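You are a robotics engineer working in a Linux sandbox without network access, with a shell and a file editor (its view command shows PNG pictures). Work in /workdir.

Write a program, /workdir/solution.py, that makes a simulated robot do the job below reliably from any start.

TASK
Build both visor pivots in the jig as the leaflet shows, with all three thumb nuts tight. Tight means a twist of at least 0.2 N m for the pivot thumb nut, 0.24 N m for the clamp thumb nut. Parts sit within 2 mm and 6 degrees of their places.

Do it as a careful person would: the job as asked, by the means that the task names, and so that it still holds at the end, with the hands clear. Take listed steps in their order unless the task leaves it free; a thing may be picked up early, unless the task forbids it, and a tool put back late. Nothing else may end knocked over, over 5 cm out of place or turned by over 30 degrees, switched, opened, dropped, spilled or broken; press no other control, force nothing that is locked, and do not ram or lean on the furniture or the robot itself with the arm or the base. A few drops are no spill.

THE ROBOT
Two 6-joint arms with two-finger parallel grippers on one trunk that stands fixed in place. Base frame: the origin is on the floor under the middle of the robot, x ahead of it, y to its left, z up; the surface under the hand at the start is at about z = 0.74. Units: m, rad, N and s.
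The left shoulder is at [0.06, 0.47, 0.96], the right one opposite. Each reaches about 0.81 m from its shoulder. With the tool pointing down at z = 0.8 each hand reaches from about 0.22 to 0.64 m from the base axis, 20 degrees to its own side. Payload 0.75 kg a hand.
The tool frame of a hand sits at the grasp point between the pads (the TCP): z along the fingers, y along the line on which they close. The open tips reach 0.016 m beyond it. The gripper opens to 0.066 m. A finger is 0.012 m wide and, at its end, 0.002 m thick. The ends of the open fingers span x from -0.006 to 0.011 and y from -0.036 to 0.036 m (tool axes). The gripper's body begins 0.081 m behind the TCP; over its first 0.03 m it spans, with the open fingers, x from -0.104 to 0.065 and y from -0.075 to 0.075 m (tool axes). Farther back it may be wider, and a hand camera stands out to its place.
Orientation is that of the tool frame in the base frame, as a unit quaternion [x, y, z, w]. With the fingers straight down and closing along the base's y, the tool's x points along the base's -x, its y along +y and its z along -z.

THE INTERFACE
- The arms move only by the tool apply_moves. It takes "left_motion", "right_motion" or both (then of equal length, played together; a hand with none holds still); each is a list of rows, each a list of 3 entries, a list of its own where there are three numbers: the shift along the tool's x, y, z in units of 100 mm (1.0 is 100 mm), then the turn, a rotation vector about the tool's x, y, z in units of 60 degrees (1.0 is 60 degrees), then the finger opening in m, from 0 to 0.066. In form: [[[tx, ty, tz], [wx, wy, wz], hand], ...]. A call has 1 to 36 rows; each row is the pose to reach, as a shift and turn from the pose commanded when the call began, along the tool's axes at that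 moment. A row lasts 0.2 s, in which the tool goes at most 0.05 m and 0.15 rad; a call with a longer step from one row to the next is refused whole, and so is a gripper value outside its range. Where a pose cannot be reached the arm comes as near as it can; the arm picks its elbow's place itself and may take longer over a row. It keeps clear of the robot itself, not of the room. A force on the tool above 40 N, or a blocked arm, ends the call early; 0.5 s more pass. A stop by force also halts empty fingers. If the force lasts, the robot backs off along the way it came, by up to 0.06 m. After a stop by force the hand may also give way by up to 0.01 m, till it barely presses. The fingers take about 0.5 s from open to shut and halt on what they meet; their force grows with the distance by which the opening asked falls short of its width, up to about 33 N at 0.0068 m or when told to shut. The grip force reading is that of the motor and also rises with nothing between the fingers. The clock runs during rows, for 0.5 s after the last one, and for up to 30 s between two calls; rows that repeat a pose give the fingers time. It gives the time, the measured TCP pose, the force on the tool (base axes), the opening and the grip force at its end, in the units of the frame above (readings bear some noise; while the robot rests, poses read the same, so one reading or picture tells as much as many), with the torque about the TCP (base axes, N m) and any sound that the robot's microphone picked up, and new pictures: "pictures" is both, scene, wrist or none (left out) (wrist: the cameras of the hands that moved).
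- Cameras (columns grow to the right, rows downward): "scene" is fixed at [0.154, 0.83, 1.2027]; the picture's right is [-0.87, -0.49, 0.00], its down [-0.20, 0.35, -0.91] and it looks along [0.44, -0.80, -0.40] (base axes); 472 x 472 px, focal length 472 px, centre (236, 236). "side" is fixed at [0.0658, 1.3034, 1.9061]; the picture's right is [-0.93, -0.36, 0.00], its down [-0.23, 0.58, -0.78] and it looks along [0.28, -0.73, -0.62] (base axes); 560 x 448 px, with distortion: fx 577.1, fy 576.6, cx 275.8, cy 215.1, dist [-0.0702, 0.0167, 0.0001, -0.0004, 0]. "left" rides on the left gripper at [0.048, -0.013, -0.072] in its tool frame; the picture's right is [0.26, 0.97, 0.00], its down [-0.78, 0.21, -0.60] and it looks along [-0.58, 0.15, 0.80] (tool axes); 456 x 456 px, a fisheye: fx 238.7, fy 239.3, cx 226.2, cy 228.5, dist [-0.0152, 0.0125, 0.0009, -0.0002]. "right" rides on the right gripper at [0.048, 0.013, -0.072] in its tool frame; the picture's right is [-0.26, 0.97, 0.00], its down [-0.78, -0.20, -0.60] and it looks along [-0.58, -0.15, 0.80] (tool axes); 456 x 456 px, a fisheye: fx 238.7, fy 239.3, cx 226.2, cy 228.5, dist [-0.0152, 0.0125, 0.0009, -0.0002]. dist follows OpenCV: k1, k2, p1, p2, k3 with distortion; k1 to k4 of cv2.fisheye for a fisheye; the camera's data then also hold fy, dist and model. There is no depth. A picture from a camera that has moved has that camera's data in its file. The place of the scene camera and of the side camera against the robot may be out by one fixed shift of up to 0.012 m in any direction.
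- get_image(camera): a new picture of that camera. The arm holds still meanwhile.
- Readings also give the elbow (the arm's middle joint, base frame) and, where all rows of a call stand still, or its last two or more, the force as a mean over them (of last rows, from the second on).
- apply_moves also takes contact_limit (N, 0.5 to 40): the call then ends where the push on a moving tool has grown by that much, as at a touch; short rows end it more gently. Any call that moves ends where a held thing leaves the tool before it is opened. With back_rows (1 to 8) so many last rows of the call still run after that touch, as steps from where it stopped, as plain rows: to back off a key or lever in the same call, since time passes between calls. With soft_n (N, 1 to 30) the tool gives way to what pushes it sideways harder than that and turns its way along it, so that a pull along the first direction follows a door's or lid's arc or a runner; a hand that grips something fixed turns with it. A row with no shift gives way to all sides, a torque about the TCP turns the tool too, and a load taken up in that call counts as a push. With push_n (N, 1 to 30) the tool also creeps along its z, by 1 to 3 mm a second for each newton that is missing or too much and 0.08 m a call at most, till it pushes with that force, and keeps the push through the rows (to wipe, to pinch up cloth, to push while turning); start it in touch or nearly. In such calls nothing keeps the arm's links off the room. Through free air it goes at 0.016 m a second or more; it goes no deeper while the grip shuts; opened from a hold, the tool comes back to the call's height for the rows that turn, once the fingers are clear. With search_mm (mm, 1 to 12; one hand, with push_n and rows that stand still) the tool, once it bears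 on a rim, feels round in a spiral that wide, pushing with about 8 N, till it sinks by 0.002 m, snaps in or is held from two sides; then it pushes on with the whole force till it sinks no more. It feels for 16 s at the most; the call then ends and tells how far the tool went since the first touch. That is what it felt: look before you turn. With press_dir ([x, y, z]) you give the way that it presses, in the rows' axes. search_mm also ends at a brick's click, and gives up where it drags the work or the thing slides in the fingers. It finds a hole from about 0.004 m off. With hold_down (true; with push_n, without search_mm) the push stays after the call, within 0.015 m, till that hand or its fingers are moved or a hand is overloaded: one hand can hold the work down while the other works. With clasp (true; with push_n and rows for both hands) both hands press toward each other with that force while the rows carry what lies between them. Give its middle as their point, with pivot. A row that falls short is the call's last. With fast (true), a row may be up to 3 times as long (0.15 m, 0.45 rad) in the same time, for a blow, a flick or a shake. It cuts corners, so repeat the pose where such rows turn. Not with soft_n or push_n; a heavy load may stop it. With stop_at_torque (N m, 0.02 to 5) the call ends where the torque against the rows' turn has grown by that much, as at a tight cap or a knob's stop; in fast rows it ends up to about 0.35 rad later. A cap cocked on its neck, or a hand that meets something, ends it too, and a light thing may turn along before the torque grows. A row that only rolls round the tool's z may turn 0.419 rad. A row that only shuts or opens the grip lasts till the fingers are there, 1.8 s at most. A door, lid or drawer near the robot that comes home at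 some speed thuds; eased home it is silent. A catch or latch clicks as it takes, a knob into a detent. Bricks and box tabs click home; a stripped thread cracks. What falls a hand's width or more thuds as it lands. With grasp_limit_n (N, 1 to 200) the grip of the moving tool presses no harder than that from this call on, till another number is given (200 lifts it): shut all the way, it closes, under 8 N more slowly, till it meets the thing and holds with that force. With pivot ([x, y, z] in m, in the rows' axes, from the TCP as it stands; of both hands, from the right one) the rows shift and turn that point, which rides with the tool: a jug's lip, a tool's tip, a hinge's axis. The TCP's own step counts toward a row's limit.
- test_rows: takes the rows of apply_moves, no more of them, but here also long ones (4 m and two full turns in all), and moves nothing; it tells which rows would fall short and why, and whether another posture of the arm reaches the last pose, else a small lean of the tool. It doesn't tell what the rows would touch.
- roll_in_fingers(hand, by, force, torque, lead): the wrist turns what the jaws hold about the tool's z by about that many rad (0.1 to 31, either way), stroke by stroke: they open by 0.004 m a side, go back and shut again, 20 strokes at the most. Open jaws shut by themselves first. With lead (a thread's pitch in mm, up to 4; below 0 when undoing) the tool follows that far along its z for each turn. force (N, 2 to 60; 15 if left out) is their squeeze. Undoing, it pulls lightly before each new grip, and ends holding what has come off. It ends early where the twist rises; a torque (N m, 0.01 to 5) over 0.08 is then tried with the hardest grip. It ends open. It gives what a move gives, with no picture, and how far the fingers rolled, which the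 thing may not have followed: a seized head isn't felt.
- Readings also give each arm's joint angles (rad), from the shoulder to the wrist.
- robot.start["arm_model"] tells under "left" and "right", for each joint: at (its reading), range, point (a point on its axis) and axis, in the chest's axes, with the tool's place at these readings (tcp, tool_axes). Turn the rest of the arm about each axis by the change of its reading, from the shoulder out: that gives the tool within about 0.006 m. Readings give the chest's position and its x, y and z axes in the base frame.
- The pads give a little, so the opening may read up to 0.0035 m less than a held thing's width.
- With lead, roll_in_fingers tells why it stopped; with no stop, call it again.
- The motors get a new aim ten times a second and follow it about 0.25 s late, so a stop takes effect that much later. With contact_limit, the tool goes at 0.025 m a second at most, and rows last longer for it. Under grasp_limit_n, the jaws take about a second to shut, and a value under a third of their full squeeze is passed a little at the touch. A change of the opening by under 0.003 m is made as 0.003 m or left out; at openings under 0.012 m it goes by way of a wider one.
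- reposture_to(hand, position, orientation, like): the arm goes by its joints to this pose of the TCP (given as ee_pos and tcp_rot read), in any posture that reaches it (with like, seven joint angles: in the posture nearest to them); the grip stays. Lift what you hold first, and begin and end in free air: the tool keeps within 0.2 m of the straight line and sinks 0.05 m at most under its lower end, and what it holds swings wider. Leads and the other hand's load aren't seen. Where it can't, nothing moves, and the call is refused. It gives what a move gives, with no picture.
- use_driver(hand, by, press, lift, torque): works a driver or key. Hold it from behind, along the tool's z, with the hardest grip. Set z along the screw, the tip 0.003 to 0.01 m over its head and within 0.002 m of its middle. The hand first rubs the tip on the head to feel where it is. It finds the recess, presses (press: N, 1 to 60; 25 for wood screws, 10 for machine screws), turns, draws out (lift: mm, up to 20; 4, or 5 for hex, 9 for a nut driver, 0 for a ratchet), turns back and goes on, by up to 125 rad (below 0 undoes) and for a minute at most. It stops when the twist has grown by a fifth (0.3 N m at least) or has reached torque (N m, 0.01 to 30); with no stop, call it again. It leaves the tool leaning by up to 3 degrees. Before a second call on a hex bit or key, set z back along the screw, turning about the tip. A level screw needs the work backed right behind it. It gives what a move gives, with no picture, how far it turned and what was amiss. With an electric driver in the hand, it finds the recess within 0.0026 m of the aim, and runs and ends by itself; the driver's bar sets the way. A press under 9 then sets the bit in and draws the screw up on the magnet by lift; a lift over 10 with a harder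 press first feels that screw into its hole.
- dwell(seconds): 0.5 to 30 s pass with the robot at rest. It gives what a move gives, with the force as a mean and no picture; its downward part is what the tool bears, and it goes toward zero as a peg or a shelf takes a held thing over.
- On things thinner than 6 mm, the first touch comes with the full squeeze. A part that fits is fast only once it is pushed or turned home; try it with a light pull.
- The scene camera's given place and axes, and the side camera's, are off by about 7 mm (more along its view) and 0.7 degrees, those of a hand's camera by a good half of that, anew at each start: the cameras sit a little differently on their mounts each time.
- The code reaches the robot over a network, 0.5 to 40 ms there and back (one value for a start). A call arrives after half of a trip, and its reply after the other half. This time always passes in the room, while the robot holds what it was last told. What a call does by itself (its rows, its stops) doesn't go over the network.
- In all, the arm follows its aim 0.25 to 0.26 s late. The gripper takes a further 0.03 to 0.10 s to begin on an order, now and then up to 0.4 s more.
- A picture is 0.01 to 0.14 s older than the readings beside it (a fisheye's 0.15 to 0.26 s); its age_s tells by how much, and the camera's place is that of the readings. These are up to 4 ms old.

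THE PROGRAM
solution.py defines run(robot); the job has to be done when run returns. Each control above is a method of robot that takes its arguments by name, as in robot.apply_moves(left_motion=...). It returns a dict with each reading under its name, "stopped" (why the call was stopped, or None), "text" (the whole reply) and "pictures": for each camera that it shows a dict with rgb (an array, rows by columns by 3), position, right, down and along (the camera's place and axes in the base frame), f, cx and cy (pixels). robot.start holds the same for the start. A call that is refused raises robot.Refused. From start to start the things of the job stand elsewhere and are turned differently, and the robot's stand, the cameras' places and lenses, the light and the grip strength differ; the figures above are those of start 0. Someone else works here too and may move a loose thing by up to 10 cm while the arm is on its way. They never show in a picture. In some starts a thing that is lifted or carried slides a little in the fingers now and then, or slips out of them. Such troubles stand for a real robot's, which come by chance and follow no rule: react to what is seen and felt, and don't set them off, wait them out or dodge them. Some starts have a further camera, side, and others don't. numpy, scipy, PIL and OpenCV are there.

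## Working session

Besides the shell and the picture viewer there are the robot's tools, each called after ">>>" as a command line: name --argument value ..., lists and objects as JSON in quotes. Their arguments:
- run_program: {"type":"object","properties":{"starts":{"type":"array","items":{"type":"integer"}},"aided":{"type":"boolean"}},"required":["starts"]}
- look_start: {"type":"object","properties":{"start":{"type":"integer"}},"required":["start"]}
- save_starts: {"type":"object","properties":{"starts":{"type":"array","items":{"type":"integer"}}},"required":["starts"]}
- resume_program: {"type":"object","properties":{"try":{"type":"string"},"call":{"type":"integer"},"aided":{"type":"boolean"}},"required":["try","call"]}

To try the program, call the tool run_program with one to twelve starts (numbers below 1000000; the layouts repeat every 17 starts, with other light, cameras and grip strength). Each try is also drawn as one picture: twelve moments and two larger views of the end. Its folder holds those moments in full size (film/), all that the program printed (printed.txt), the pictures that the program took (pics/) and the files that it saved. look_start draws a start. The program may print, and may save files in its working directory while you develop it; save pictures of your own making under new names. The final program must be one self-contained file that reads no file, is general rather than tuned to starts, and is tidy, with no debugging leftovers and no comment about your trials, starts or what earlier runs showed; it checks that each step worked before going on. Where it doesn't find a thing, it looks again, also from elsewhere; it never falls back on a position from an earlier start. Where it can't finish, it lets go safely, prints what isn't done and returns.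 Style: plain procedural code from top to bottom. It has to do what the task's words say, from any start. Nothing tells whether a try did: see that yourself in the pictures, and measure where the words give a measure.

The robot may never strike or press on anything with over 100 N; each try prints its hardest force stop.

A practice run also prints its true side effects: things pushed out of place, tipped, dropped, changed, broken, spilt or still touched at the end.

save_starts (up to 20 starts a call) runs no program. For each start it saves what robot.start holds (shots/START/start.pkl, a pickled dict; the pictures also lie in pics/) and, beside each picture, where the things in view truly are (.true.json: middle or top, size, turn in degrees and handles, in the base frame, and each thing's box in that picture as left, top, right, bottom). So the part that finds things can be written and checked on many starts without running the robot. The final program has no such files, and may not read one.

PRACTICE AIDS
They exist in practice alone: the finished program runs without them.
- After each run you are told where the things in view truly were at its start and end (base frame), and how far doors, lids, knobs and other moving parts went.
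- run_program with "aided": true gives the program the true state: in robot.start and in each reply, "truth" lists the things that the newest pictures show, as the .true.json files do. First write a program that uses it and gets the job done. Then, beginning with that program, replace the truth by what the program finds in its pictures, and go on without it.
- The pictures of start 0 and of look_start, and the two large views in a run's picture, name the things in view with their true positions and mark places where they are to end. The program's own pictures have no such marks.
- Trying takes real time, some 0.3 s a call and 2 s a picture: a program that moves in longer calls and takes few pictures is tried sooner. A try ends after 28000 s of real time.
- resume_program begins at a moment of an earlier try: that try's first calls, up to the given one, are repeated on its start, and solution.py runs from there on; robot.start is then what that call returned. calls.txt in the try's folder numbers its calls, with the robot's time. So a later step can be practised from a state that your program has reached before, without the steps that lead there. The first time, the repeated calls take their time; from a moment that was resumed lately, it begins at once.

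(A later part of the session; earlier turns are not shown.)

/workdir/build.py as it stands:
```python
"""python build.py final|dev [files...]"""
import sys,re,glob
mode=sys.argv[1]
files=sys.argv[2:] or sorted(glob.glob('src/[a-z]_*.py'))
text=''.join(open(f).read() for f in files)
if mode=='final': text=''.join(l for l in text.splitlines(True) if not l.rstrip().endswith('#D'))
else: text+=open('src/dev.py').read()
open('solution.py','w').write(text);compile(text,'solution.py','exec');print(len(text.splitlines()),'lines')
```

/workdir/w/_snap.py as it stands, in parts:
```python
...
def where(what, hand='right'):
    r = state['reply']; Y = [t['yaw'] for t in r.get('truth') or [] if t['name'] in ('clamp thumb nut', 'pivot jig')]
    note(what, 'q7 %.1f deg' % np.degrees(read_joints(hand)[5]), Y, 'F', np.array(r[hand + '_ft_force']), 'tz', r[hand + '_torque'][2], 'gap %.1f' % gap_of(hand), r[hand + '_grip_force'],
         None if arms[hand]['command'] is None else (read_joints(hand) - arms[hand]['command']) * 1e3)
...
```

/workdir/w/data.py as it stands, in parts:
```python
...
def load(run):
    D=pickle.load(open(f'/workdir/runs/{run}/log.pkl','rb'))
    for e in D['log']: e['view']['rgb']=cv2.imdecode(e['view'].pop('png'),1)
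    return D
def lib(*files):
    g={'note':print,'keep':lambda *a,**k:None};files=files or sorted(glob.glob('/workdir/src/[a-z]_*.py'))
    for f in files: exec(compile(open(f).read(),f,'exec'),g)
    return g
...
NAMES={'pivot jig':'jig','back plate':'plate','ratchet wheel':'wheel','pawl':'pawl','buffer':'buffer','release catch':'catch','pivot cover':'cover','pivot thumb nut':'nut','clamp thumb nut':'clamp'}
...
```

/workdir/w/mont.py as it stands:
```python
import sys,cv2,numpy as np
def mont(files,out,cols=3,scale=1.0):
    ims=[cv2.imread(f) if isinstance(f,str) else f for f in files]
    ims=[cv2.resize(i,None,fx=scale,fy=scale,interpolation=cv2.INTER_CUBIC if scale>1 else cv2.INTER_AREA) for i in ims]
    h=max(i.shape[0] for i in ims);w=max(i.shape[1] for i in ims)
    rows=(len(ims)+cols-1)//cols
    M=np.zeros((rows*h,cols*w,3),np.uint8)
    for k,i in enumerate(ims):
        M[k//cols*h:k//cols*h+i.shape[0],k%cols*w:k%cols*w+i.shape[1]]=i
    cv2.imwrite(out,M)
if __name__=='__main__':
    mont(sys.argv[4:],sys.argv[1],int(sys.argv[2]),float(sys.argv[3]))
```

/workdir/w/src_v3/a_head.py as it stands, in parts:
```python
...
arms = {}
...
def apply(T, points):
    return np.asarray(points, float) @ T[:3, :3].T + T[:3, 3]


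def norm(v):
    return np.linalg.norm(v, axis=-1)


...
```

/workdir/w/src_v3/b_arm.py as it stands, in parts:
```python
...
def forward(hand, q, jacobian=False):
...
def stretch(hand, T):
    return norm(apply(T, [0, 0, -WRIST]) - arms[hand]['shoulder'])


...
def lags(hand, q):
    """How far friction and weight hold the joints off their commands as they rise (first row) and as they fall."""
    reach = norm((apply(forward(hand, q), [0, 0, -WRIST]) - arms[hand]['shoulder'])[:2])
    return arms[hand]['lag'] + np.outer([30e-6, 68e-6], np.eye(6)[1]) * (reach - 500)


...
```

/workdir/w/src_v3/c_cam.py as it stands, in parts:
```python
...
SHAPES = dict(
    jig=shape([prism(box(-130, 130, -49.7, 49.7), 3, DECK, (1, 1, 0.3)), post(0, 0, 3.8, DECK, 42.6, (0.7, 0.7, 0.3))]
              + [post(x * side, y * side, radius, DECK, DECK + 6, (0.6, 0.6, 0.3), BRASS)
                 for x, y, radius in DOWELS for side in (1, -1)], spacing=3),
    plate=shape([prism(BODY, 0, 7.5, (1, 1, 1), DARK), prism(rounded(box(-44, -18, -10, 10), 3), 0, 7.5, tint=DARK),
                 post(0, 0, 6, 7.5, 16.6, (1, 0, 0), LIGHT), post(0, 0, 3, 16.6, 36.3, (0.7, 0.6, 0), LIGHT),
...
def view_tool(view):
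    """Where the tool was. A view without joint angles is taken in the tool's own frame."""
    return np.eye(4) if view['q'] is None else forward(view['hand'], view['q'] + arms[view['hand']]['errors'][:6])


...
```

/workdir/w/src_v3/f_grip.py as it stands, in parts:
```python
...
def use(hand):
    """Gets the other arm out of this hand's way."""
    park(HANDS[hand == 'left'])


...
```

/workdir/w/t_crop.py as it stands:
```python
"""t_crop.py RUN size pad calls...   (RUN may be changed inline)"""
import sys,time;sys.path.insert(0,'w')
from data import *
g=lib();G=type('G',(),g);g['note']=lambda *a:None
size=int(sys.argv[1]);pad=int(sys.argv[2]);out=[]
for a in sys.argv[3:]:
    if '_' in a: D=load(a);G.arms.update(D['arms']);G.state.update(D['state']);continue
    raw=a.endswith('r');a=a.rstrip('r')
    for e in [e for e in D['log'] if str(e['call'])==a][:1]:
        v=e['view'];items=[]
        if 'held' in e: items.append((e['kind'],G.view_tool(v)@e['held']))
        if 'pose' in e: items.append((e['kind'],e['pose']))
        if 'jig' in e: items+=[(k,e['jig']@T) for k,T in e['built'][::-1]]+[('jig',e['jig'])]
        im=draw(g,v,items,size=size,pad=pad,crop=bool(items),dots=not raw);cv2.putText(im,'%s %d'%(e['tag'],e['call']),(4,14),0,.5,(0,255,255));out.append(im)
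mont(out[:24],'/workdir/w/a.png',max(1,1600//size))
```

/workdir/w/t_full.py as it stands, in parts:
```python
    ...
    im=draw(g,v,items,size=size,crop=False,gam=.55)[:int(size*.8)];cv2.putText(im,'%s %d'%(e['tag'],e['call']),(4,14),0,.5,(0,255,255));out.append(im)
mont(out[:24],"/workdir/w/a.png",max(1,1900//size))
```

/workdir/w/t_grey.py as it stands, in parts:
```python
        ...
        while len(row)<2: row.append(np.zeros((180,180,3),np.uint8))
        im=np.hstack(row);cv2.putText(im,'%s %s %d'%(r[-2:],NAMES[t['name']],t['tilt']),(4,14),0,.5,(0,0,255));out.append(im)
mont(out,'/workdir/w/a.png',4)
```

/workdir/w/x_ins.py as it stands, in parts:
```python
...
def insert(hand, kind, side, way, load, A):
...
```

```bash
cd /workdir && export OMP_NUM_THREADS=1 OPENBLAS_NUM_THREADS=1 && cat > w/t_moves.py <<'E'
import sys;sys.path.insert(0,'w')
from data import *
g=lib();G=type('G',(),g)
D=pickle.load(open(f'/workdir/runs/{sys.argv[1]}/log.pkl','rb'));G.arms.update(D['arms']);h=sys.argv[2]
np.set_printoptions(precision=0)
M=[m for m in D['moves'] if m[0]==h]
print(len(M), np.round(D['start']['arm_model'][h]['range'],2).tolist())
for i,(hand,before,path,n,run,cmd,got) in enumerate(M):
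    if int(sys.argv[3])<=i<=int(sys.argv[4]): print(i,n,G.forward(h,got)[:3,3],'str %.0f'%G.stretch(h,G.forward(h,cmd)),'q',np.array2string(cmd,precision=2),'lag',(got-cmd)*1e3,''.join('+' if r>.02 else '-' if r<-.02 else '.' for r in run))
E
python w/t_moves.py 017_start40 right 8 70
```

```text
106 [[-3.05, 3.05], [-1.82, 1.22], [0.0, 0.0], [0.03, 3.11], [-3.05, 3.05], [-1.83, 2.2], [-3.05, 3.05]]
8 5 [ 544. -260.  915.] str 490 q [ 0.47  0.44  1.45 -0.2   0.92  0.56] lag [-1.  7.  8.  3.  6. -5.] ++--++
9 5 [541. -61. 917.] str 583 q [ 0.78  0.85  0.74 -0.27  1.19  0.85] lag [ 1. -7. 35.  3. -5.  0.] ++--++
10 8 [443.  30. 891.] str 583 q [ 0.92  0.88  0.74  0.    1.18 -0.  ] lag [ 1.  4. 23. -1. -4.  6.] ++-+.-
11 11 [465.  -8. 842.] str 534 q [0.73 0.79 1.18 0.55 0.8  0.62] lag [ 1. -0.  5. -6.  4.  8.] -+++--
12 12 [404.  34. 884.] str 572 q [ 1.08  0.84  0.87 -0.37  1.2   2.71] lag [-2.  9.  8.  6.  1. -4.] ++--++
13 20 [436.  12. 825.] str 484 q [ 0.91  0.69  1.49  0.    0.25 -0.01] lag [ -6.   4.   2.  11.   6. -13.] -+++--
14 12 [402.  45. 840.] str 539 q [ 1.13  0.82  1.14 -0.61  0.85 -0.57] lag [-2.  5.  0.  3.  2. -4.] ++.--+
15 12 [458.  -9. 881.] str 571 q [ 0.75  0.84  0.88  0.37  1.2  -2.72] lag [ 2. 19. -9. -5.  6.  4.] -+.++-
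16 23 [ 331. -417.  899.] str 308 q [ 0.18 -0.14  2.27 -0.    0.99  0.18] lag [10. 36. -3.  2. -6.  2.] --+-++
17 20 [415.  58. 824.] str 567 q [ 1.01  0.92  0.91 -0.12  0.93 -1.18] lag [-3.  5.  6.  4.  2. -3.] +++.-.
18 4 [428.  68. 782.] str 581 q [ 1.    1.06  0.77 -0.11  0.93 -1.2 ] lag [ 0.  9. 16.  1. -6.  3.] .+-...
19 9 [392.  35. 784.] str 529 q [ 1.04  0.8   1.21 -0.16  0.72 -1.11] lag [-12.  59. -16.  -8.  -4.  -1.] +-+--+
20 5 [381.  29. 816.] str 520 q [ 1.04  0.72  1.27 -0.16  0.74 -1.1 ] lag [  1.  55. -11.  -8.   4.   6.] .-+.+.
21 20 [407. -14. 914.] str 587 q [0.91 0.85 0.7  0.01 1.54 0.96] lag [  3.   3.  26.  -1. -13.  -2.] -+-+++
22 4 [328.  90. 916.] str 586 q [1.13 0.85 0.71 0.01 1.29 1.17] lag [-3. 15.  4.  1.  0. -2.] ++-.-+
23 20 [344.  61. 862.] str 588 q [ 1.15  0.96  0.68 -0.21  1.38 -1.31] lag [-2.  2. 16.  2. -6.  7.] ++.-+-
24 20 [ 332. -416.  900.] str 308 q [ 0.18 -0.15  2.27  0.01  0.97  0.23] lag [ 8. 29.  3. -3. -8.  2.] --++++
25 9 [ 408. -191.  809.] str 474 q [ 0.56  0.62  1.54  0.29  1.14 -0.28] lag [-2.  5. -2. -2.  4. -3.] ++++--
26 9 [ 382. -161.  807.] str 474 q [ 0.88  0.62  1.54 -0.28  1.14  0.38] lag [-0.  8. -1.  3. -2.  2.] +++--+
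27 12 [ 367. -206.  798.] str 401 q [ 0.71  0.45  1.89  0.01  0.78 -0.84] lag [-4.  1. -4. -5.  3.  2.] -+++--
28 3 [ 363. -205.  767.] str 400 q [ 0.72  0.52  1.9   0.01  0.7  -0.84] lag [-5. -1.  3.  1.  2. -4.] .+..-.
29 1 [ 364. -204.  766.] str 403 q [ 0.72  0.52  1.88  0.01  0.7  -0.83] lag [-4.  1. 15.  1.  2. -1.] ......
30 5 [ 363. -202.  801.] str 405 q [ 0.72  0.4   1.87  0.01  0.8  -0.83] lag [-1. 39. 15.  3. -6. -2.] .-..+.
31 9 [394. -25. 793.] str 552 q [ 0.93  0.89  1.04 -0.    1.19 -0.52] lag [ -2.  24. -36.   2.  23.  -5.] +++.-+
32 5 [392. -26. 810.] str 554 q [ 0.92  0.81  1.03  0.01  1.22 -0.52] lag [-1. 57.  7.  4. -0.  0.] .-..+.
33 5 [392. -15. 817.] str 562 q [ 0.94  0.89  0.96  0.01  1.26 -0.51] lag [ 2.  4.  3. -2. -3.  1.] .++.-.
34 13 [ 508. -327.  814.] str 498 q [ 0.2   0.68  1.41  0.29  1.21 -0.25] lag [-1.  0.  6. -2. -0. -5.] -+++--
35 9 [ 493. -289.  814.] str 499 q [ 0.5   0.69  1.4  -0.27  1.21  0.35] lag [-1. -1.  6.  5.  2. -0.] +++--+
36 8 [ 458. -321.  799.] str 423 q [0.35 0.5  1.79 0.01 0.83 0.4 ] lag [ 1.  1. -2. -1.  8.  3.] -+++-+
37 3 [ 458. -321.  767.] str 422 q [0.35 0.56 1.8  0.01 0.76 0.4 ] lag [ 1.  6. -3. -2.  6.  7.] .+..-.
38 1 [ 459. -320.  768.] str 422 q [0.35 0.52 1.8  0.01 0.76 0.39] lag [ 2. 46. -3.  2.  5.  3.] ......
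39 5 [ 459. -320.  803.] str 427 q [0.35 0.44 1.77 0.01 0.85 0.39] lag [ 4. 44. 14. -1. -4.  7.] .-..+.
40 12 [296. -43. 792.] str 487 q [1.06 0.68 1.47 0.01 0.97 1.11] lag [-3. -1.  8.  2. -0. -7.] +++.-+
41 3 [297. -41. 761.] str 488 q [1.07 0.74 1.46 0.01 0.9  1.11] lag [-2.  9.  4.  3. 11. -1.] .+..-.
42 5 [297. -39. 796.] str 491 q [1.07 0.63 1.45 0.01 0.98 1.11] lag [-1. 46. 16. -1. -8.  2.] .-..+.
43 13 [335. -13. 810.] str 561 q [ 0.93  0.91  0.97  0.28  1.4  -0.18] lag [ 0. -1. 15. -5. -5. -1.] -+++--
44 9 [300.   6. 810.] str 561 q [ 1.2   0.92  0.97 -0.26  1.4   0.28] lag [-1.  1.  8.  3.  3. -2.] +++--+
45 13 [ 334. -420.  907.] str 309 q [ 0.18 -0.15  2.27  0.01  0.97  0.23] lag [ -7.  13.  -2.  -4.  20. -14.] --++--
46 8 [ 489. -259.  810.] str 512 q [ 0.35  0.73  1.33  0.29  1.23 -0.23] lag [ -6. -13.  30.  -6.   0.  -4.] ++++--
47 9 [ 473. -223.  810.] str 512 q [ 0.65  0.74  1.32 -0.27  1.23  0.34] lag [ -6.  -9.  11.  12.   6. -12.] +++--+
48 13 [ 440. -267.  795.] str 436 q [ 0.49  0.54  1.73  0.01  0.85 -0.96] lag [ -7. -14.  25.   1.   4. -12.] -+++--
49 3 [ 441. -264.  766.] str 439 q [ 0.5   0.61  1.71  0.    0.78 -0.94] lag [ -7. -11.  34.   7.   9. -16.] .+..-.
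50 1 [ 445. -262.  767.] str 441 q [ 0.5   0.61  1.71 -0.    0.78 -0.94] lag [ -7. -11.  36.  10.   5. -19.] ......
51 5 [ 448. -260.  804.] str 443 q [ 0.5   0.48  1.7  -0.    0.87 -0.94] lag [ -5.  37.  24.   4.   6. -14.] .-..+.
52 9 [403. -63. 806.] str 537 q [ 0.87  0.81  1.16 -0.    1.15 -0.57] lag [ -5. -14.  29.   6.  -1. -13.] +++.-+
53 5 [409. -62. 841.] str 530 q [ 0.86  0.67  1.21  0.02  1.1  -0.59] lag [ -2.  31.  47.   6.  -9. -10.] .-..+.
54 5 [470. -84. 786.] str 554 q [ 0.75  0.92  1.03  0.03  1.11 -0.52] lag [ -3. -16.  32.   1.   1. -10.] -++.-.
55 3 [471. -83. 759.] str 556 q [ 0.75  0.98  1.01  0.03  1.06 -0.52] lag [ -5. -28.  46.   8.  -6. -15.] .+-.-.
56 5 [466. -86. 790.] str 551 q [ 0.75  0.85  1.05  0.03  1.12 -0.52] lag [ -0.  33.  29.   8. -10. -10.] .-..+.
57 13 [ 336. -421.  906.] str 311 q [ 0.19 -0.14  2.26 -0.    0.98  0.24] lag [-14.  18. -12.   3.  27. -30.] --+-.+
58 2 [ 306. -459.  921.] str 288 q [ 0.05 -0.27  2.35  0.01  1.03  0.09] lag [-10.  14. -11.  -3.  22. -13.] --+..-
59 5 [ 296. -262.  911.] str 358 q [0.73 0.01 2.07 0.01 1.05 0.77] lag [ -9. -24.  32.   2.  11. -12.] ++-..+
60 5 [292. -58. 907.] str 503 q [1.05 0.49 1.38 0.   1.26 1.1 ] lag [  1. -13.  35.  13.  -2.  -7.] ++-.++
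61 4 [417.  22. 904.] str 584 q [ 0.94  0.86  0.73 -0.    1.3   0.99] lag [  3. -19.  64.   8. -16.  -2.] -+-.+-
62 5 [ 421. -155.  912.] str 505 q [0.71 0.45 1.37 0.01 1.28 0.76] lag [-0. 37.  7.  6.  1. -1.] --+.+-
63 5 [ 429. -359.  917.] str 413 q [0.3  0.15 1.84 0.   1.1  0.35] lag [-10.  33.  -8.   6.  27. -14.] --+.--
64 4 [ 545. -461.  907.] str 445 q [ 0.03  0.32  1.69 -0.01  0.76  0.09] lag [-11.  -4.  21.   6.  19. -18.] -+-.--
65 5 [ 547. -259.  908.] str 492 q [ 0.47  0.47  1.44 -0.19  0.91  0.62] lag [-13.   2.  12.  18.  12. -26.] ++--++
66 5 [541. -58. 908.] str 584 q [ 0.79  0.87  0.73 -0.27  1.17  0.91] lag [ -6. -20.  65.  10. -21.  -6.] ++--++
67 20 [338.  56. 853.] str 588 q [ 1.15  0.98  0.68 -0.21  1.38 -1.3 ] lag [ -3. -26.  67.   9. -20.   1.] ++-++-
68 6 [437. -61. 810.] str 547 q [ 0.79  0.84  1.09  0.1   1.12 -1.52] lag [-1. -8. 27.  7.  5. -8.] -+++--
69 17 [471. -46. 811.] str 578 q [ 0.9   1.    0.8  -0.31  1.26  0.33] lag [ -3. -17.  39.  12.  -7.  -8.] +++--+
70 10 [465. -83. 781.] str 565 q [ 0.76  0.97  0.94  0.01  1.22 -0.5 ] lag [ -2. -15.  37.   8.  -5. -10.] -+++--
```

```bash
cd /workdir && export OMP_NUM_THREADS=1 OPENBLAS_NUM_THREADS=1 && grep -h '>' runs/017_*/dbg.txt | sed 's/^\[[0-9]* [0-9]*s\]//; s/[0-9]\+/N/g' | sort | uniq -c | cut -c1-220; python w/dbg.py 017_start40 125 160 xxx | cut -c1-150; sed -n 138,150p runs/017_start40/calls.txt | tr '\n' ';'; python w/t_moves.py 017_start35 left 0 200 | awk '{print}' | sed -n '62,125p' | cut -c1-140
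```

```text
      4    > apply_moves ['stopped in row N (left hand): the force on the tool passed its limit at N N (the readings are from after the stop); the commanded pose is now the measured one']
      3    > apply_moves ['stopped in row N (left hand): the held thing left the tool; the commanded pose is now the measured one']
     10    > apply_moves ['stopped in row N (left hand): the torque grew by the amount asked; the commanded pose is now the measured one']
      4    > apply_moves ['stopped in row N (right hand): the held thing left the tool; the commanded pose is now the measured one']
     13    > apply_moves ['stopped in row N (right hand): the torque grew by the amount asked; the commanded pose is now the measured one']
125 placed clamp [0 -0.2 7.7 3.7 -3.3 0] 0.72 {w[-1.3 0.7 1.1 | -0 2 12] .65}
125 stroke 7.7 [1.4 -2.4 -1.7] 0.0
125 TRUE clamp 0 [0 0 7.5 0 0 -109] 0
131 placed clamp [0 0.1 5.5 -18.8 14.5 -0] 0.66 {w .61}
131 stroke 5.5 [-1.2 0.6 -1.1] -0.9
131 TRUE clamp 0 [0 0 6.5 0 0 -63] 0
136 placed clamp [0 0 5.4 3.2 1 0] 0.66 {w .68}
136 stroke 5.4 [-2 0.2 -1.3] -1.4
136 TRUE clamp 0 [0 0 5.5 0 0 -7] 0
139 > apply_moves ['stopped in row 5 (left hand): the torque grew by the amount asked; the commanded pose is now t
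142 twist -1.13 0.12 0.23 14.4
143 twist -1.07 0.17 0.23 14.4
144 twist -1.01 0.23 0.3 14.4
145 twist -0.95 0.22 0.26 14.4
146 twist -0.89 0.28 0.26 14.4
147 > apply_moves ['stopped in row 1 (left hand): the held thing left the tool; the commanded pose is now the meas
150 placed clamp [0 -0.1 5.3 3.2 4.9 0] 0.67 {w .68}
150 stroke 5.3 [-1.1 1.7 -3.7] -2.0
150 TRUE clamp 0 [0 0 5.5 0 0 -8] 0
156 placed clamp [0 -0.1 4.1 3.8 -4.2 0] 0.7 {w .7}
156 stroke 4.1 [-2 1.7 -1.1] -3.9
156 TRUE clamp 0 [0 0 4.5 0 0 56] 0
138 349.1 s apply_moves;139 350.9 s apply_moves;140 351.6 s reposture_to;141 353.1 s apply_moves;142 353.8 s apply_moves;143 354.6 s apply_moves;144 355.3 s apply_moves;145 356.0 s apply_moves;146 356.8 s apply_moves;147 357.9 s apply_moves;148 358.7 s reposture_to;149 359.4 s apply_moves;150 362.4 s apply_moves;60 9 [499. 383. 805.] str 478 q [ 0.09  0.64  1.52  0.26  1.13 -0.37] lag [ -1.  -8.  27.  -1. -15.  -4.] -+++--
61 21 [453. 367. 791.] str 405 q [ 0.27  0.46  1.87 -0.03  0.77  2.08] lag [  1.  -1.  18.  -7. -19.  12.] +++--+
62 2 [456. 367. 764.] str 409 q [ 0.26  0.53  1.86 -0.02  0.7   2.07] lag [  1.  -3.  30.  -9. -14.   7.] .+..-.
63 1 [458. 367. 764.] str 411 q [ 0.27  0.53  1.85 -0.01  0.72  2.08] lag [ -4.   1.  32.  -9. -26.   3.] ......
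64 1 [458. 365. 766.] str 412 q [ 0.27  0.5   1.84 -0.01  0.73  2.08] lag [ -4.  39.  25.  -7. -21.   6.] ......
65 5 [458. 364. 800.] str 414 q [ 0.27  0.42  1.84 -0.01  0.8   2.08] lag [ -3.  35.  29.  -4. -14.   7.] .-..+.
66 23 [289. -24. 802.] str 541 q [ 1.14  0.83  1.13 -0.02  1.15  0.59] lag [ 3.  8.  5. -5. -4. 13.] +++.--
67 5 [291. -20. 813.] str 544 q [ 1.14  0.77  1.11 -0.03  1.19  0.59] lag [  3.  44.  35.  -6. -19.   5.] .-..+.
68 5 [298. -24. 813.] str 549 q [ 1.13  0.83  1.07 -0.03  1.21  0.59] lag [  6.   3.  21.  -5. -15.   5.] .++.-.
69 13 [334. 414. 898.] str 310 q [ 0.19 -0.14  2.26 -0.02  0.97  0.14] lag [ 23.  25.  11.  -6. -15.  25.] --+..-
70 7 [316. 289. 807.] str 344 q [ 0.77  0.31  2.13 -0.34  0.88  0.43] lag [16.  2. 11. -6. -2. 29.] +++--+
71 9 [339. 330. 806.] str 344 q [ 0.32  0.3   2.13  0.3   0.88 -0.52] lag [  3.   1.  11.  -4. -10.   5.] -+++--
72 7 [296. 332. 786.] str 270 q [ 0.54  0.18  2.41 -0.02  0.51 -0.04] lag [  6.   6.   7. -11. -13.  19.] +++--+
73 2 [295. 331. 756.] str 268 q [ 0.53  0.29  2.42 -0.01  0.4  -0.06] lag [ 10.   7.  11. -18. -20.  31.] .+..-.
74 1 [294. 332. 756.] str 272 q [ 0.53  0.26  2.41 -0.01  0.42 -0.07] lag [  9.  31.  21. -13. -23.  23.] ......
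75 1 [295. 333. 757.] str 272 q [ 0.53  0.26  2.41 -0.02  0.42 -0.05] lag [  6.  33.  22.   1. -23.   4.] ......
76 5 [297. 334. 790.] str 274 q [ 0.53  0.14  2.4  -0.02  0.54 -0.05] lag [  7.  34.  16. -16. -14.  25.] .-..+.
77 16 [304. -17. 808.] str 542 q [ 1.11  0.82  1.12 -0.02  1.15 -1.01] lag [ 2.  0. 15. -4. -2. 15.] +++.--
78 5 [305. -15. 813.] str 544 q [ 1.12  0.76  1.1  -0.04  1.18 -0.99] lag [  2.  51.  29.  -8. -16.  11.] .-..+.
79 5 [298. -22. 817.] str 548 q [ 1.13  0.82  1.08 -0.04  1.2  -0.97] lag [  4.  -6.  36.  -8. -23.   9.] .++.-.
80 18 [333. 419. 902.] str 311 q [ 0.19 -0.14  2.26 -0.02  0.98  0.13] lag [  5.   8.  24.  -3. -17.  -1.] --++.+
81 10 [519. 148. 808.] str 588 q [ 0.71  1.06  0.68 -0.29  1.53  0.13] lag [  3. -11.  47.   1. -18.  13.] +++.-+
82 9 [540. 184. 804.] str 589 q [ 0.45  1.06  0.67  0.24  1.53 -0.23] lag [  3. -18.  61.  -4. -30.   0.] -++.--
83 11 [497. 178. 791.] str 524 q [ 0.6   0.79  1.25 -0.02  1.08 -0.92] lag [ -0.   2.  19.  -6. -13.   9.] +++---
84 2 [495. 177. 764.] str 523 q [ 0.6   0.84  1.25 -0.02  1.01 -0.92] lag [ 1. -1. 20. -7. -4. 11.] .+..-.
85 1 [496. 176. 764.] str 524 q [ 0.6   0.79  1.25 -0.02  1.01 -0.92] lag [ -0.  43.  26.  -5. -11.   2.] ......
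86 1 [496. 175. 766.] str 524 q [ 0.6   0.79  1.24 -0.02  1.02 -0.91] lag [  0.  39.  31.  -1. -17.  -2.] ......
87 5 [499. 174. 803.] str 526 q [ 0.6   0.72  1.23 -0.02  1.08 -0.91] lag [  1.  37.  39.  -5. -31.   6.] .-..+.
88 12 [307.   4. 805.] str 528 q [ 1.09  0.77  1.22 -0.02  1.11  0.54] lag [ 3.  2. 15. -5. -6.  3.] +++.-+
89 5 [310.   5. 812.] str 542 q [ 1.08  0.76  1.12 -0.01  1.24  0.53] lag [  4.  46.  33.  -8. -21.   7.] .--.+.
90 5 [319.  -0. 815.] str 548 q [ 1.07  0.83  1.07 -0.01  1.27  0.52] lag [ 4.  9.  7. -6. -5.  9.] .++.-.
91 12 [338. 417. 901.] str 313 q [ 0.19 -0.14  2.25 -0.02  0.97  0.13] lag [ 12.  24.  11.  -3. -13.  13.] --+..-
92 10 [302. 100. 810.] str 470 q [ 1.11  0.61  1.56 -0.31  1.12  0.28] lag [  4.  -5.  24.  -3. -12.  17.] +++--+
93 9 [335. 127. 805.] str 471 q [ 0.79  0.61  1.56  0.27  1.12 -0.38] lag [  3.  -3.  26.  -4. -19.  -2.] -+++--
94 9 [295. 146. 785.] str 400 q [ 0.95  0.46  1.9  -0.02  0.75  0.36] lag [  4.   1.  22.  -2. -18.   8.] +++--+
95 2 [295. 146. 756.] str 398 q [ 0.95  0.53  1.9  -0.02  0.67  0.36] lag [  4.   4.  16.  -4. -15.  13.] .+..-.
96 1 [295. 146. 756.] str 398 q [ 0.95  0.5   1.91 -0.02  0.67  0.36] lag [  4.  39.  15.  -5. -18.   8.] ......
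97 1 [294. 147. 756.] str 398 q [ 0.95  0.49  1.91 -0.02  0.68  0.36] lag [  5.  43.  15.  -6. -16.   7.] ......
98 1 [295. 146. 758.] str 398 q [ 0.95  0.49  1.91 -0.02  0.67  0.36] lag [  5.  42.  15.  -8. -10.  15.] ......
99 5 [295. 146. 790.] str 400 q [ 0.95  0.41  1.89 -0.02  0.76  0.36] lag [  5.  38.  23.  -6. -17.  15.] .-..+.
100 8 [338. -28. 826.] str 573 q [ 1.07  0.92  0.86 -0.02  1.32  0.52] lag [ 1.  4. 23. -5. -3.  6.] +++.-+
101 5 [340. -29. 813.] str 582 q [1.05 0.94 0.75 0.02 1.41 0.5 ] lag [  5.  47.  37.  -3. -22.   5.] .--.+.
102 5 [351. -33. 820.] str 589 q [1.04 1.03 0.66 0.02 1.46 0.49] lag [ 3.  6. 10. -5. -3. 11.] .++.-.
103 13 [337. 414. 898.] str 313 q [ 0.19 -0.14  2.25 -0.02  0.97  0.13] lag [ 22.  27.  22.  -3. -26.  20.] --+-.-
104 13 [590. 395. 822.] str 517 q [ 0.18  0.71  1.3  -0.12  1.01  1.54] lag [ 0.  1. 14. -1. -8. -3.] .++--+
105 29 [576. 332. 820.] str 517 q [ 0.24  0.71  1.3   0.08  1.01 -1.64] lag [-1.  2. 14. -7. -6.  5.] ++++--
106 8 [593. 371. 792.] str 582 q [ 0.18  1.03  0.76  0.01  1.51 -1.32] lag [  1. -21.  64.  -2. -37.   3.] -++--.
107 3 [586. 373. 761.] str 576 q [ 0.19  1.05  0.83  0.01  1.42 -1.32] lag [ -6. -11.  43.  -5. -14.   3.] .++.-.
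108 1 [589. 372. 761.] str 578 q [ 0.19  1.07  0.81  0.01  1.43 -1.32] lag [-11. -16.  54. -10. -22.   9.] ..-...
109 1 [592. 369. 761.] str 579 q [ 0.2   1.07  0.79  0.02  1.43 -1.32] lag [-13. -10.  43. -12. -25.  12.] ......
110 1 [586. 361. 762.] str 576 q [ 0.2   1.01  0.83  0.02  1.44 -1.32] lag [ -0.  40.  34.  -9. -27.   6.] ......
111 5 [589. 362. 794.] str 581 q [ 0.19  0.98  0.77  0.02  1.52 -1.32] lag [  1.  35.  57.  -3. -33.   1.] ..-.+.
112 7 [511. 309. 794.] str 476 q [ 0.36  0.64  1.53 -0.02  0.94 -1.27] lag [-3.  3.  9. -5. -6.  2.] +++--+
113 3 [507. 307. 765.] str 473 q [ 0.36  0.69  1.55 -0.02  0.87 -1.27] lag [-3. -3. 11. -8. -9.  6.] .+..-.
114 5 [508. 307. 798.] str 477 q [ 0.36  0.59  1.52 -0.02  0.96 -1.27] lag [ -2.  43.  22.  -6. -15.   6.] .-..+.
115 14 [542. 271. 813.] str 549 q [ 0.5   0.86  1.07 -0.29  1.35  0.19] lag [  0.  -8.  34.  -1. -18.  13.] +++--+
116 9 [558. 311. 809.] str 549 q [ 0.22  0.86  1.07  0.25  1.35 -0.29] lag [ -2.   5.  12.  -4. -11.   2.] -+++--
117 20 [507. 327. 793.] str 467 q [ 0.31  0.61  1.58 -0.02  0.92  1.82] lag [  5.   2.  19.  -4. -14.  14.] +++--+
118 2 [508. 328. 765.] str 467 q [ 0.31  0.67  1.58 -0.02  0.85  1.81] lag [  5.  -1.  18.  -8. -12.  12.] .+..-.
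119 5 [507. 330. 797.] str 470 q [ 0.31  0.56  1.56 -0.02  0.93  1.81] lag [  3.  40.  35.  -7. -25.  12.] .-..+.
120 19 [338. -31. 821.] str 571 q [ 1.07  0.91  0.88 -0.01  1.31  0.51] lag [  2.  24. -13.  -5.   4.  16.] +++.--
121 5 [323. -29. 846.] str 507 q [ 1.16  0.61  1.35 -0.29  0.84  0.77] lag [ 1. 54.  3. -6. -9. 16.] .-+.+.
122 26 [404.  68. 783.] str 581 q [ 0.81  1.05  0.77  0.14  1.57 -2.67] lag [  3.   1.  28.  -3. -22.   5.] -++.--
123 3 [396.  72. 755.] str 573 q [ 0.82  1.06  0.86  0.15  1.47 -2.68] lag [ -2.  -0.  22.  -7. -14.  -0.] ..+.-.
```

```bash
cd /workdir && export OMP_NUM_THREADS=1 OPENBLAS_NUM_THREADS=1 && cat > w/t_drift.py <<'E'
import sys;sys.path.insert(0,'w')
from data import *
g=lib();G=type('G',(),g)
np.set_printoptions(precision=0)
for r in sys.argv[1:]:
  D=pickle.load(open(f'/workdir/runs/{r}/log.pkl','rb'));G.arms.update(D['arms'])
  for h in ('left','right'):
    G.arms[h]['lag']=np.array([[-2.5, 6, -0.5, -2, -4, -3], [2.8, 43, 11, 2, 4, 3]]) / 1000
    out=[]
    for i,(hand,before,path,n,run,cmd,got) in enumerate(D['moves']):
        if hand!=h or n<4: continue
        L=G.lags(h,got);exp=np.where(run>.02,L[0],np.where(run<-.02,L[1],L.mean(0)))
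        d=G.forward(h,got,True)[1][:3]@(got-cmd-exp)
        out.append((i,d,G.forward(h,before[0])[:3,3],G.forward(h,got)[:3,3],n))
    d=np.array([o[1] for o in out]);print(r,h,len(out))
    for k in range(4,len(out)-4):
        a,b=np.median(d[k-4:k],0),np.median(d[k:k+4],0)
        if np.linalg.norm(a-b)>5.5 and np.linalg.norm(d[k]-d[k-1])>4.5: print('   move',out[k][0],'prev own',out[k-1][0],a,'->',b,'from',out[k][2],'to',out[k][3],out[k][4])
E
python w/t_drift.py 017_start34 017_start35 017_start36 017_start37 017_start39 017_start40
```

```text
017_start34 left 68
017_start34 right 80
017_start35 left 166
017_start35 right 139
   move 114 prev own 113 [-1.  1. -1.] -> [-3. -1. -6.] from [ 426. -163.  918.] to [ 423. -363.  909.] 5
017_start36 left 135
017_start36 right 88
017_start37 left 46
017_start37 right 34
017_start39 left 59
017_start39 right 72
017_start40 left 68
017_start40 right 85
   move 107 prev own 106 [-2. -2.  3.] -> [-6. -6. -1.] from [ 473. -223.  810.] to [ 440. -267.  795.] 13
```

```bash
cd /workdir && export OMP_NUM_THREADS=1 OPENBLAS_NUM_THREADS=1 && cat > w/t_drift.py <<'E'
import sys;sys.path.insert(0,'w')
from data import *
import matplotlib;matplotlib.use('Agg')
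E
python -c "import matplotlib" 2>&1 | tail -1; cat > w/t_drift.py <<'E'
import sys;sys.path.insert(0,'w')
from data import *
g=lib();G=type('G',(),g)
np.set_printoptions(precision=0)
ims=[]
for r in sys.argv[1:]:
  D=pickle.load(open(f'/workdir/runs/{r}/log.pkl','rb'));G.arms.update(D['arms'])
  for h in ('left','right'):
    G.arms[h]['lag']=np.array([[-2.5, 6, -0.5, -2, -4, -3], [2.8, 43, 11, 2, 4, 3]]) / 1000
    im=np.full((160,760,3),255,np.uint8);cv2.line(im,(0,80),(760,80),(200,200,200));prev=None;last=None
    for i,(hand,before,path,n,run,cmd,got) in enumerate(D['moves']):
        if hand!=h: continue
        x=int(i*760/len(D['moves']))
        if last is None or abs(last-before[1]).max()>1e-9: cv2.line(im,(x,0),(x,12),(0,0,0))
        last=cmd
        if n<4: continue
        L=G.lags(h,got);exp=np.where(run>.02,L[0],np.where(run<-.02,L[1],L.mean(0)))
        d=G.forward(h,got,True)[1][:3]@(got-cmd-exp)
        if prev is not None:
            for k,c in enumerate(((0,0,255),(0,160,0),(255,0,0))): cv2.line(im,(prev[0],int(80-5*prev[1][k])),(x,int(80-5*d[k])),c)
        prev=x,d
    cv2.putText(im,'%s %s %d'%(r,h,len(D['moves'])),(4,150),0,.5,(0,0,0));ims.append(im)
mont(ims,'/workdir/w/a.png',2)
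E
python w/t_drift.py 017_start34 017_start35 017_start36 017_start37 017_start39 017_start40
```

```text
ModuleNotFoundError: No module named 'matplotlib'
```

View /workdir/w/a.png

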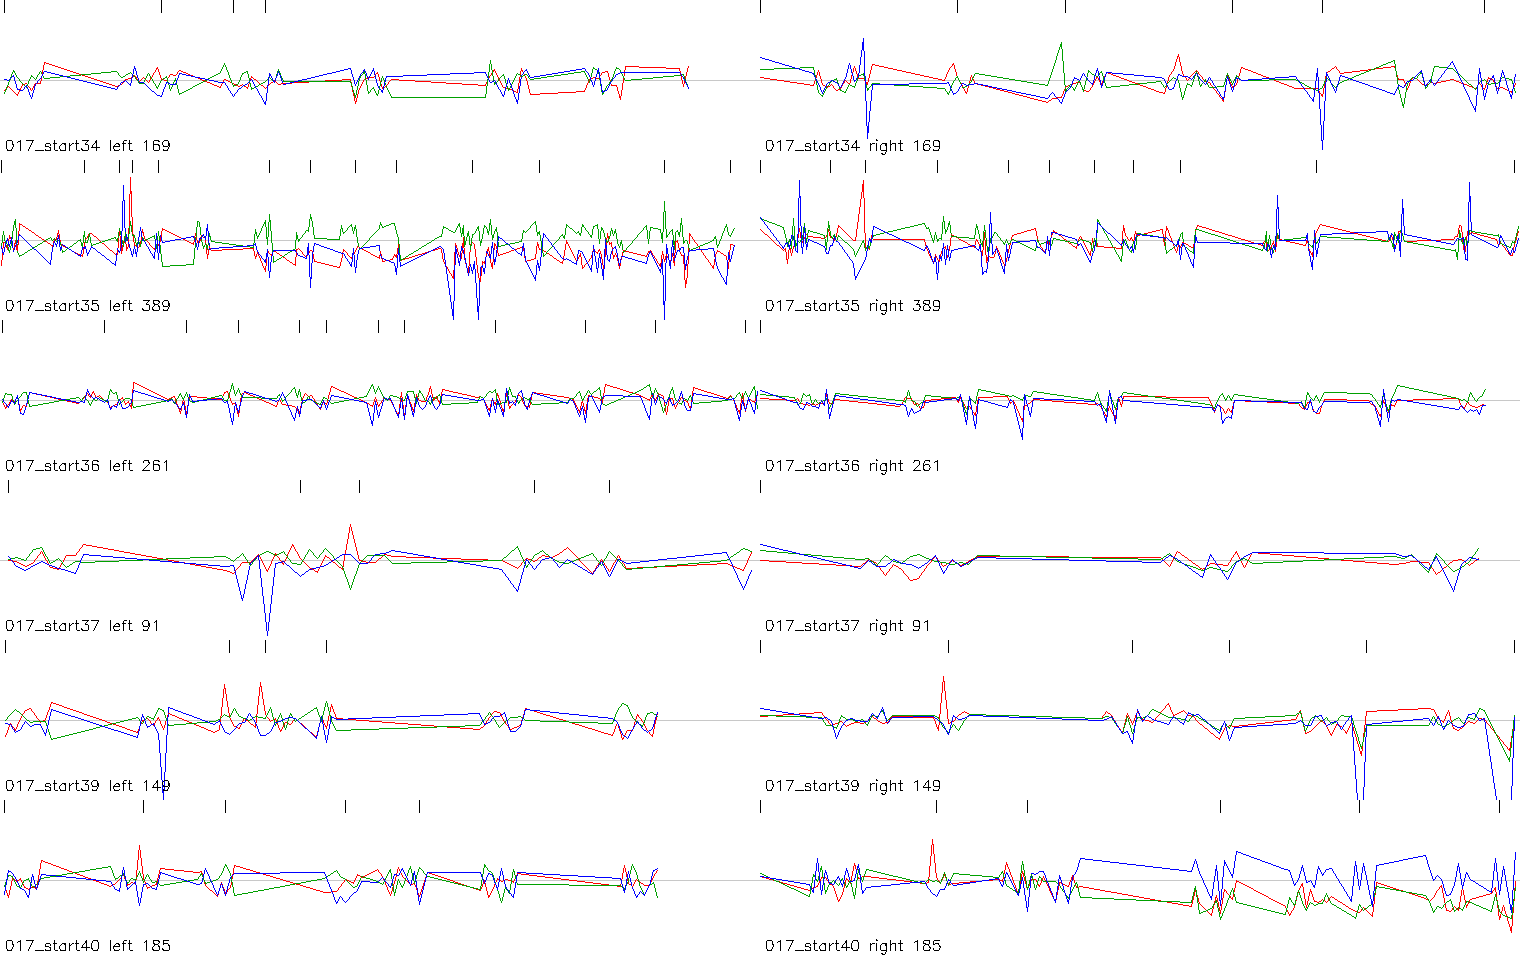

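```bash
cd /workdir && export OMP_NUM_THREADS=1 OPENBLAS_NUM_THREADS=1 && cat > w/t_z.py <<'E'
import sys;sys.path.insert(0,'w')
from data import *
from collections import Counter
g=lib();G=type('G',(),g);C={}
for r in sys.argv[1:]:
    D=pickle.load(open(f'/workdir/runs/{r}/log.pkl','rb'));G.arms.update(D['arms'])
    print(r,'front',D['state']['front'],'jig',G.apply(D['state']['things']['jig'],G.SHAPES['jig']['corners'])[:,0].min())
    for e in D['log']:
        if e['tag'] not in('over','placed'):continue
        P=(G.view_tool(e['view'])@e['held'] if 'held' in e else e['pose'])[:3,3]
        L=[t for t in e['truth'] or [] if NAMES.get(t['name'])==e['kind']]
        if not L: continue
        t=min(L,key=lambda t:np.linalg.norm(np.array(t['centre'][:2])*1e3-P[:2]))
        C.setdefault((e['kind'],e['tag']),Counter())[round(t['foot_top_z'][0]*1e3-759)]+=1
for k in C: print(k,sorted(C[k].items()))
E
python w/t_z.py 017_start35 017_start36 017_start37 017_start39 017_start40;python w/t_z.py 017_start34 | head -1; ls runs | tr '\n' ' '; ls w/*.py | tr '\n' ' '; head -50 runs/014*/dbg.txt | cut -c1-160
```

```text
017_start35 front 232.5 jig 245.19948253319947
017_start36 front 232.5 jig 343.37740846155924
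017_start37 front 235.0 jig 265.8958256252557
017_start39 front 235.0 jig 334.50413915247134
017_start40 front 235.0 jig 337.4699012364392
('plate', 'over') [(0, 4), (1, 4), (2, 4), (3, 3), (5, 2), (6, 24), (9, 1), (14, 2), (15, 1), (16, 2), (17, 2), (18, 2)]
('plate', 'placed') [(0, 10)]
('clamp', 'over') [(19, 1), (22, 3), (23, 5), (24, 3), (32, 1), (34, 1), (35, 2), (41, 1)]
('clamp', 'placed') [(8, 14), (9, 4), (10, 4), (11, 4), (12, 4), (13, 6), (14, 4), (15, 6)]
('pawl', 'over') [(11, 3), (12, 2), (13, 2), (14, 1), (16, 21), (17, 3), (18, 6), (19, 7), (20, 6), (21, 8), (22, 7), (23, 3), (24, 1), (25, 1), (26, 3), (30, 1), (31, 1)]
('pawl', 'placed') [(8, 19)]
('buffer', 'over') [(11, 2), (12, 1), (15, 7), (16, 23), (17, 40), (25, 1), (26, 1), (28, 2), (29, 1), (30, 1), (31, 1)]
('buffer', 'placed') [(8, 3)]
('catch', 'over') [(11, 1), (12, 1), (16, 4), (28, 2)]
('catch', 'placed') [(8, 2)]
('wheel', 'over') [(11, 1), (13, 1), (15, 2), (17, 2), (18, 2), (30, 1), (31, 1), (49, 1), (51, 1)]
('wheel', 'placed') [(8, 2)]
('cover', 'over') [(18, 2), (19, 1), (20, 1), (29, 1), (30, 1), (32, 1), (34, 1), (35, 5), (36, 11), (37, 1), (41, 1), (47, 1), (49, 1)]
('cover', 'placed') [(18, 2)]
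('nut', 'over') [(32, 9), (33, 4), (34, 1), (35, 6), (36, 7), (37, 3), (47, 1), (49, 1), (50, 1)]
('nut', 'placed') [(26, 12), (27, 2), (28, 2), (29, 4), (30, 2), (31, 2), (32, 2)]
017_start34 front 282.5 jig 232.25574851958052
002_start0 003_start0 003_start1 004_start16 004_start6 005_start16 006_start16 007_start0 007_start1 008_start19 008_start20 008_start21 008_start22 008_start24 008_start25 008_start26 008_start27 008_start29 008_start30 008_start31 008_start32 009_start1 009_start22 010_start1 010_start22 011_start1 012_start1 012_start22 013_start1 013_start22 014_start1 015_start1 016_start1 017_start34 017_start35 017_start36 017_start37 017_start39 017_start40 w/_snap.py w/an1.py w/an2.py w/ba1.py w/base.py w/cal1.py w/cam.py w/data.py w/dbg.py w/dims1.py w/dims2.py w/dims3.py w/dims4.py w/dims5.py w/dims6.py w/dims7.py w/edge0.py w/kin.py w/leaf.py w/lint.py w/look.py w/mont.py w/resume.py w/show.py w/sr.py w/t_b.py w/t_cal.py w/t_col.py w/t_cover.py w/t_crop.py w/t_drift.py w/t_exam.py w/t_find.py w/t_fing.py w/t_fing2.py w/t_floor.py w/t_full.py w/t_grey.py w/t_lag.py w/t_land.py w/t_log.py w/t_moves.py w/t_ov.py w/t_part.py w/t_peck.py w/t_plan.py w/t_res.py w/t_side.py w/t_stair.py w/t_top.py w/t_truth.py w/t_work.py w/t_z.py w/t_zoom.py w/tab.py w/x_data.py w/x_ins.py w/x_nut.py w/x_pull.py w/x_stair.py w/z2.py w/z3.py w/z4.py w/zoom.py [68 154s]    work [ 3.6 -3.5  2.9  0.1 -3.1  0.1] 0.66 0.68
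```

```bash
cd /workdir && export OMP_NUM_THREADS=1 OPENBLAS_NUM_THREADS=1 && python w/t_crop.py 400 60 017_start39 140 145 145r 017_start40 136 150r 017_start35 244r 840r 852 682 670 757 757r; cat w/resume.py
```

```text
"""python w/resume.py RUN extra.py : builds a solution.py that restores arms/state from a run and then runs extra's run()"""
import sys,pickle,base64,glob,subprocess
D=pickle.load(open(f'runs/{sys.argv[1]}/log.pkl','rb'))
snap=D['snaps'][int(sys.argv[3])] if len(sys.argv)>3 else pickle.dumps((D['arms'],D['state']))
import os
if os.environ.get('CAL'):
    a,s=pickle.loads(snap);er,th,fr=pickle.load(open(f'runs/{sys.argv[1]}/cal.pkl','rb'))
    for h in er:a[h].update(er[h])
    s['things'].update(left=th['left'],right=th['right']);snap=pickle.dumps((a,s))
open('w/_snap.py','w').write('''
import pickle, base64
def restore(robot):
    a, s = pickle.loads(base64.b64decode(%r))
    arms.update(a); state.update(s); state.update(robot=robot, reply=robot.start)
    for h in HANDS: arms[h]['command'] = None
''' % base64.b64encode(snap)+open(sys.argv[2]).read())
subprocess.run(['python','build.py','dev']+sorted(glob.glob('src/[a-z]_*.py'))+['w/_snap.py'])
```

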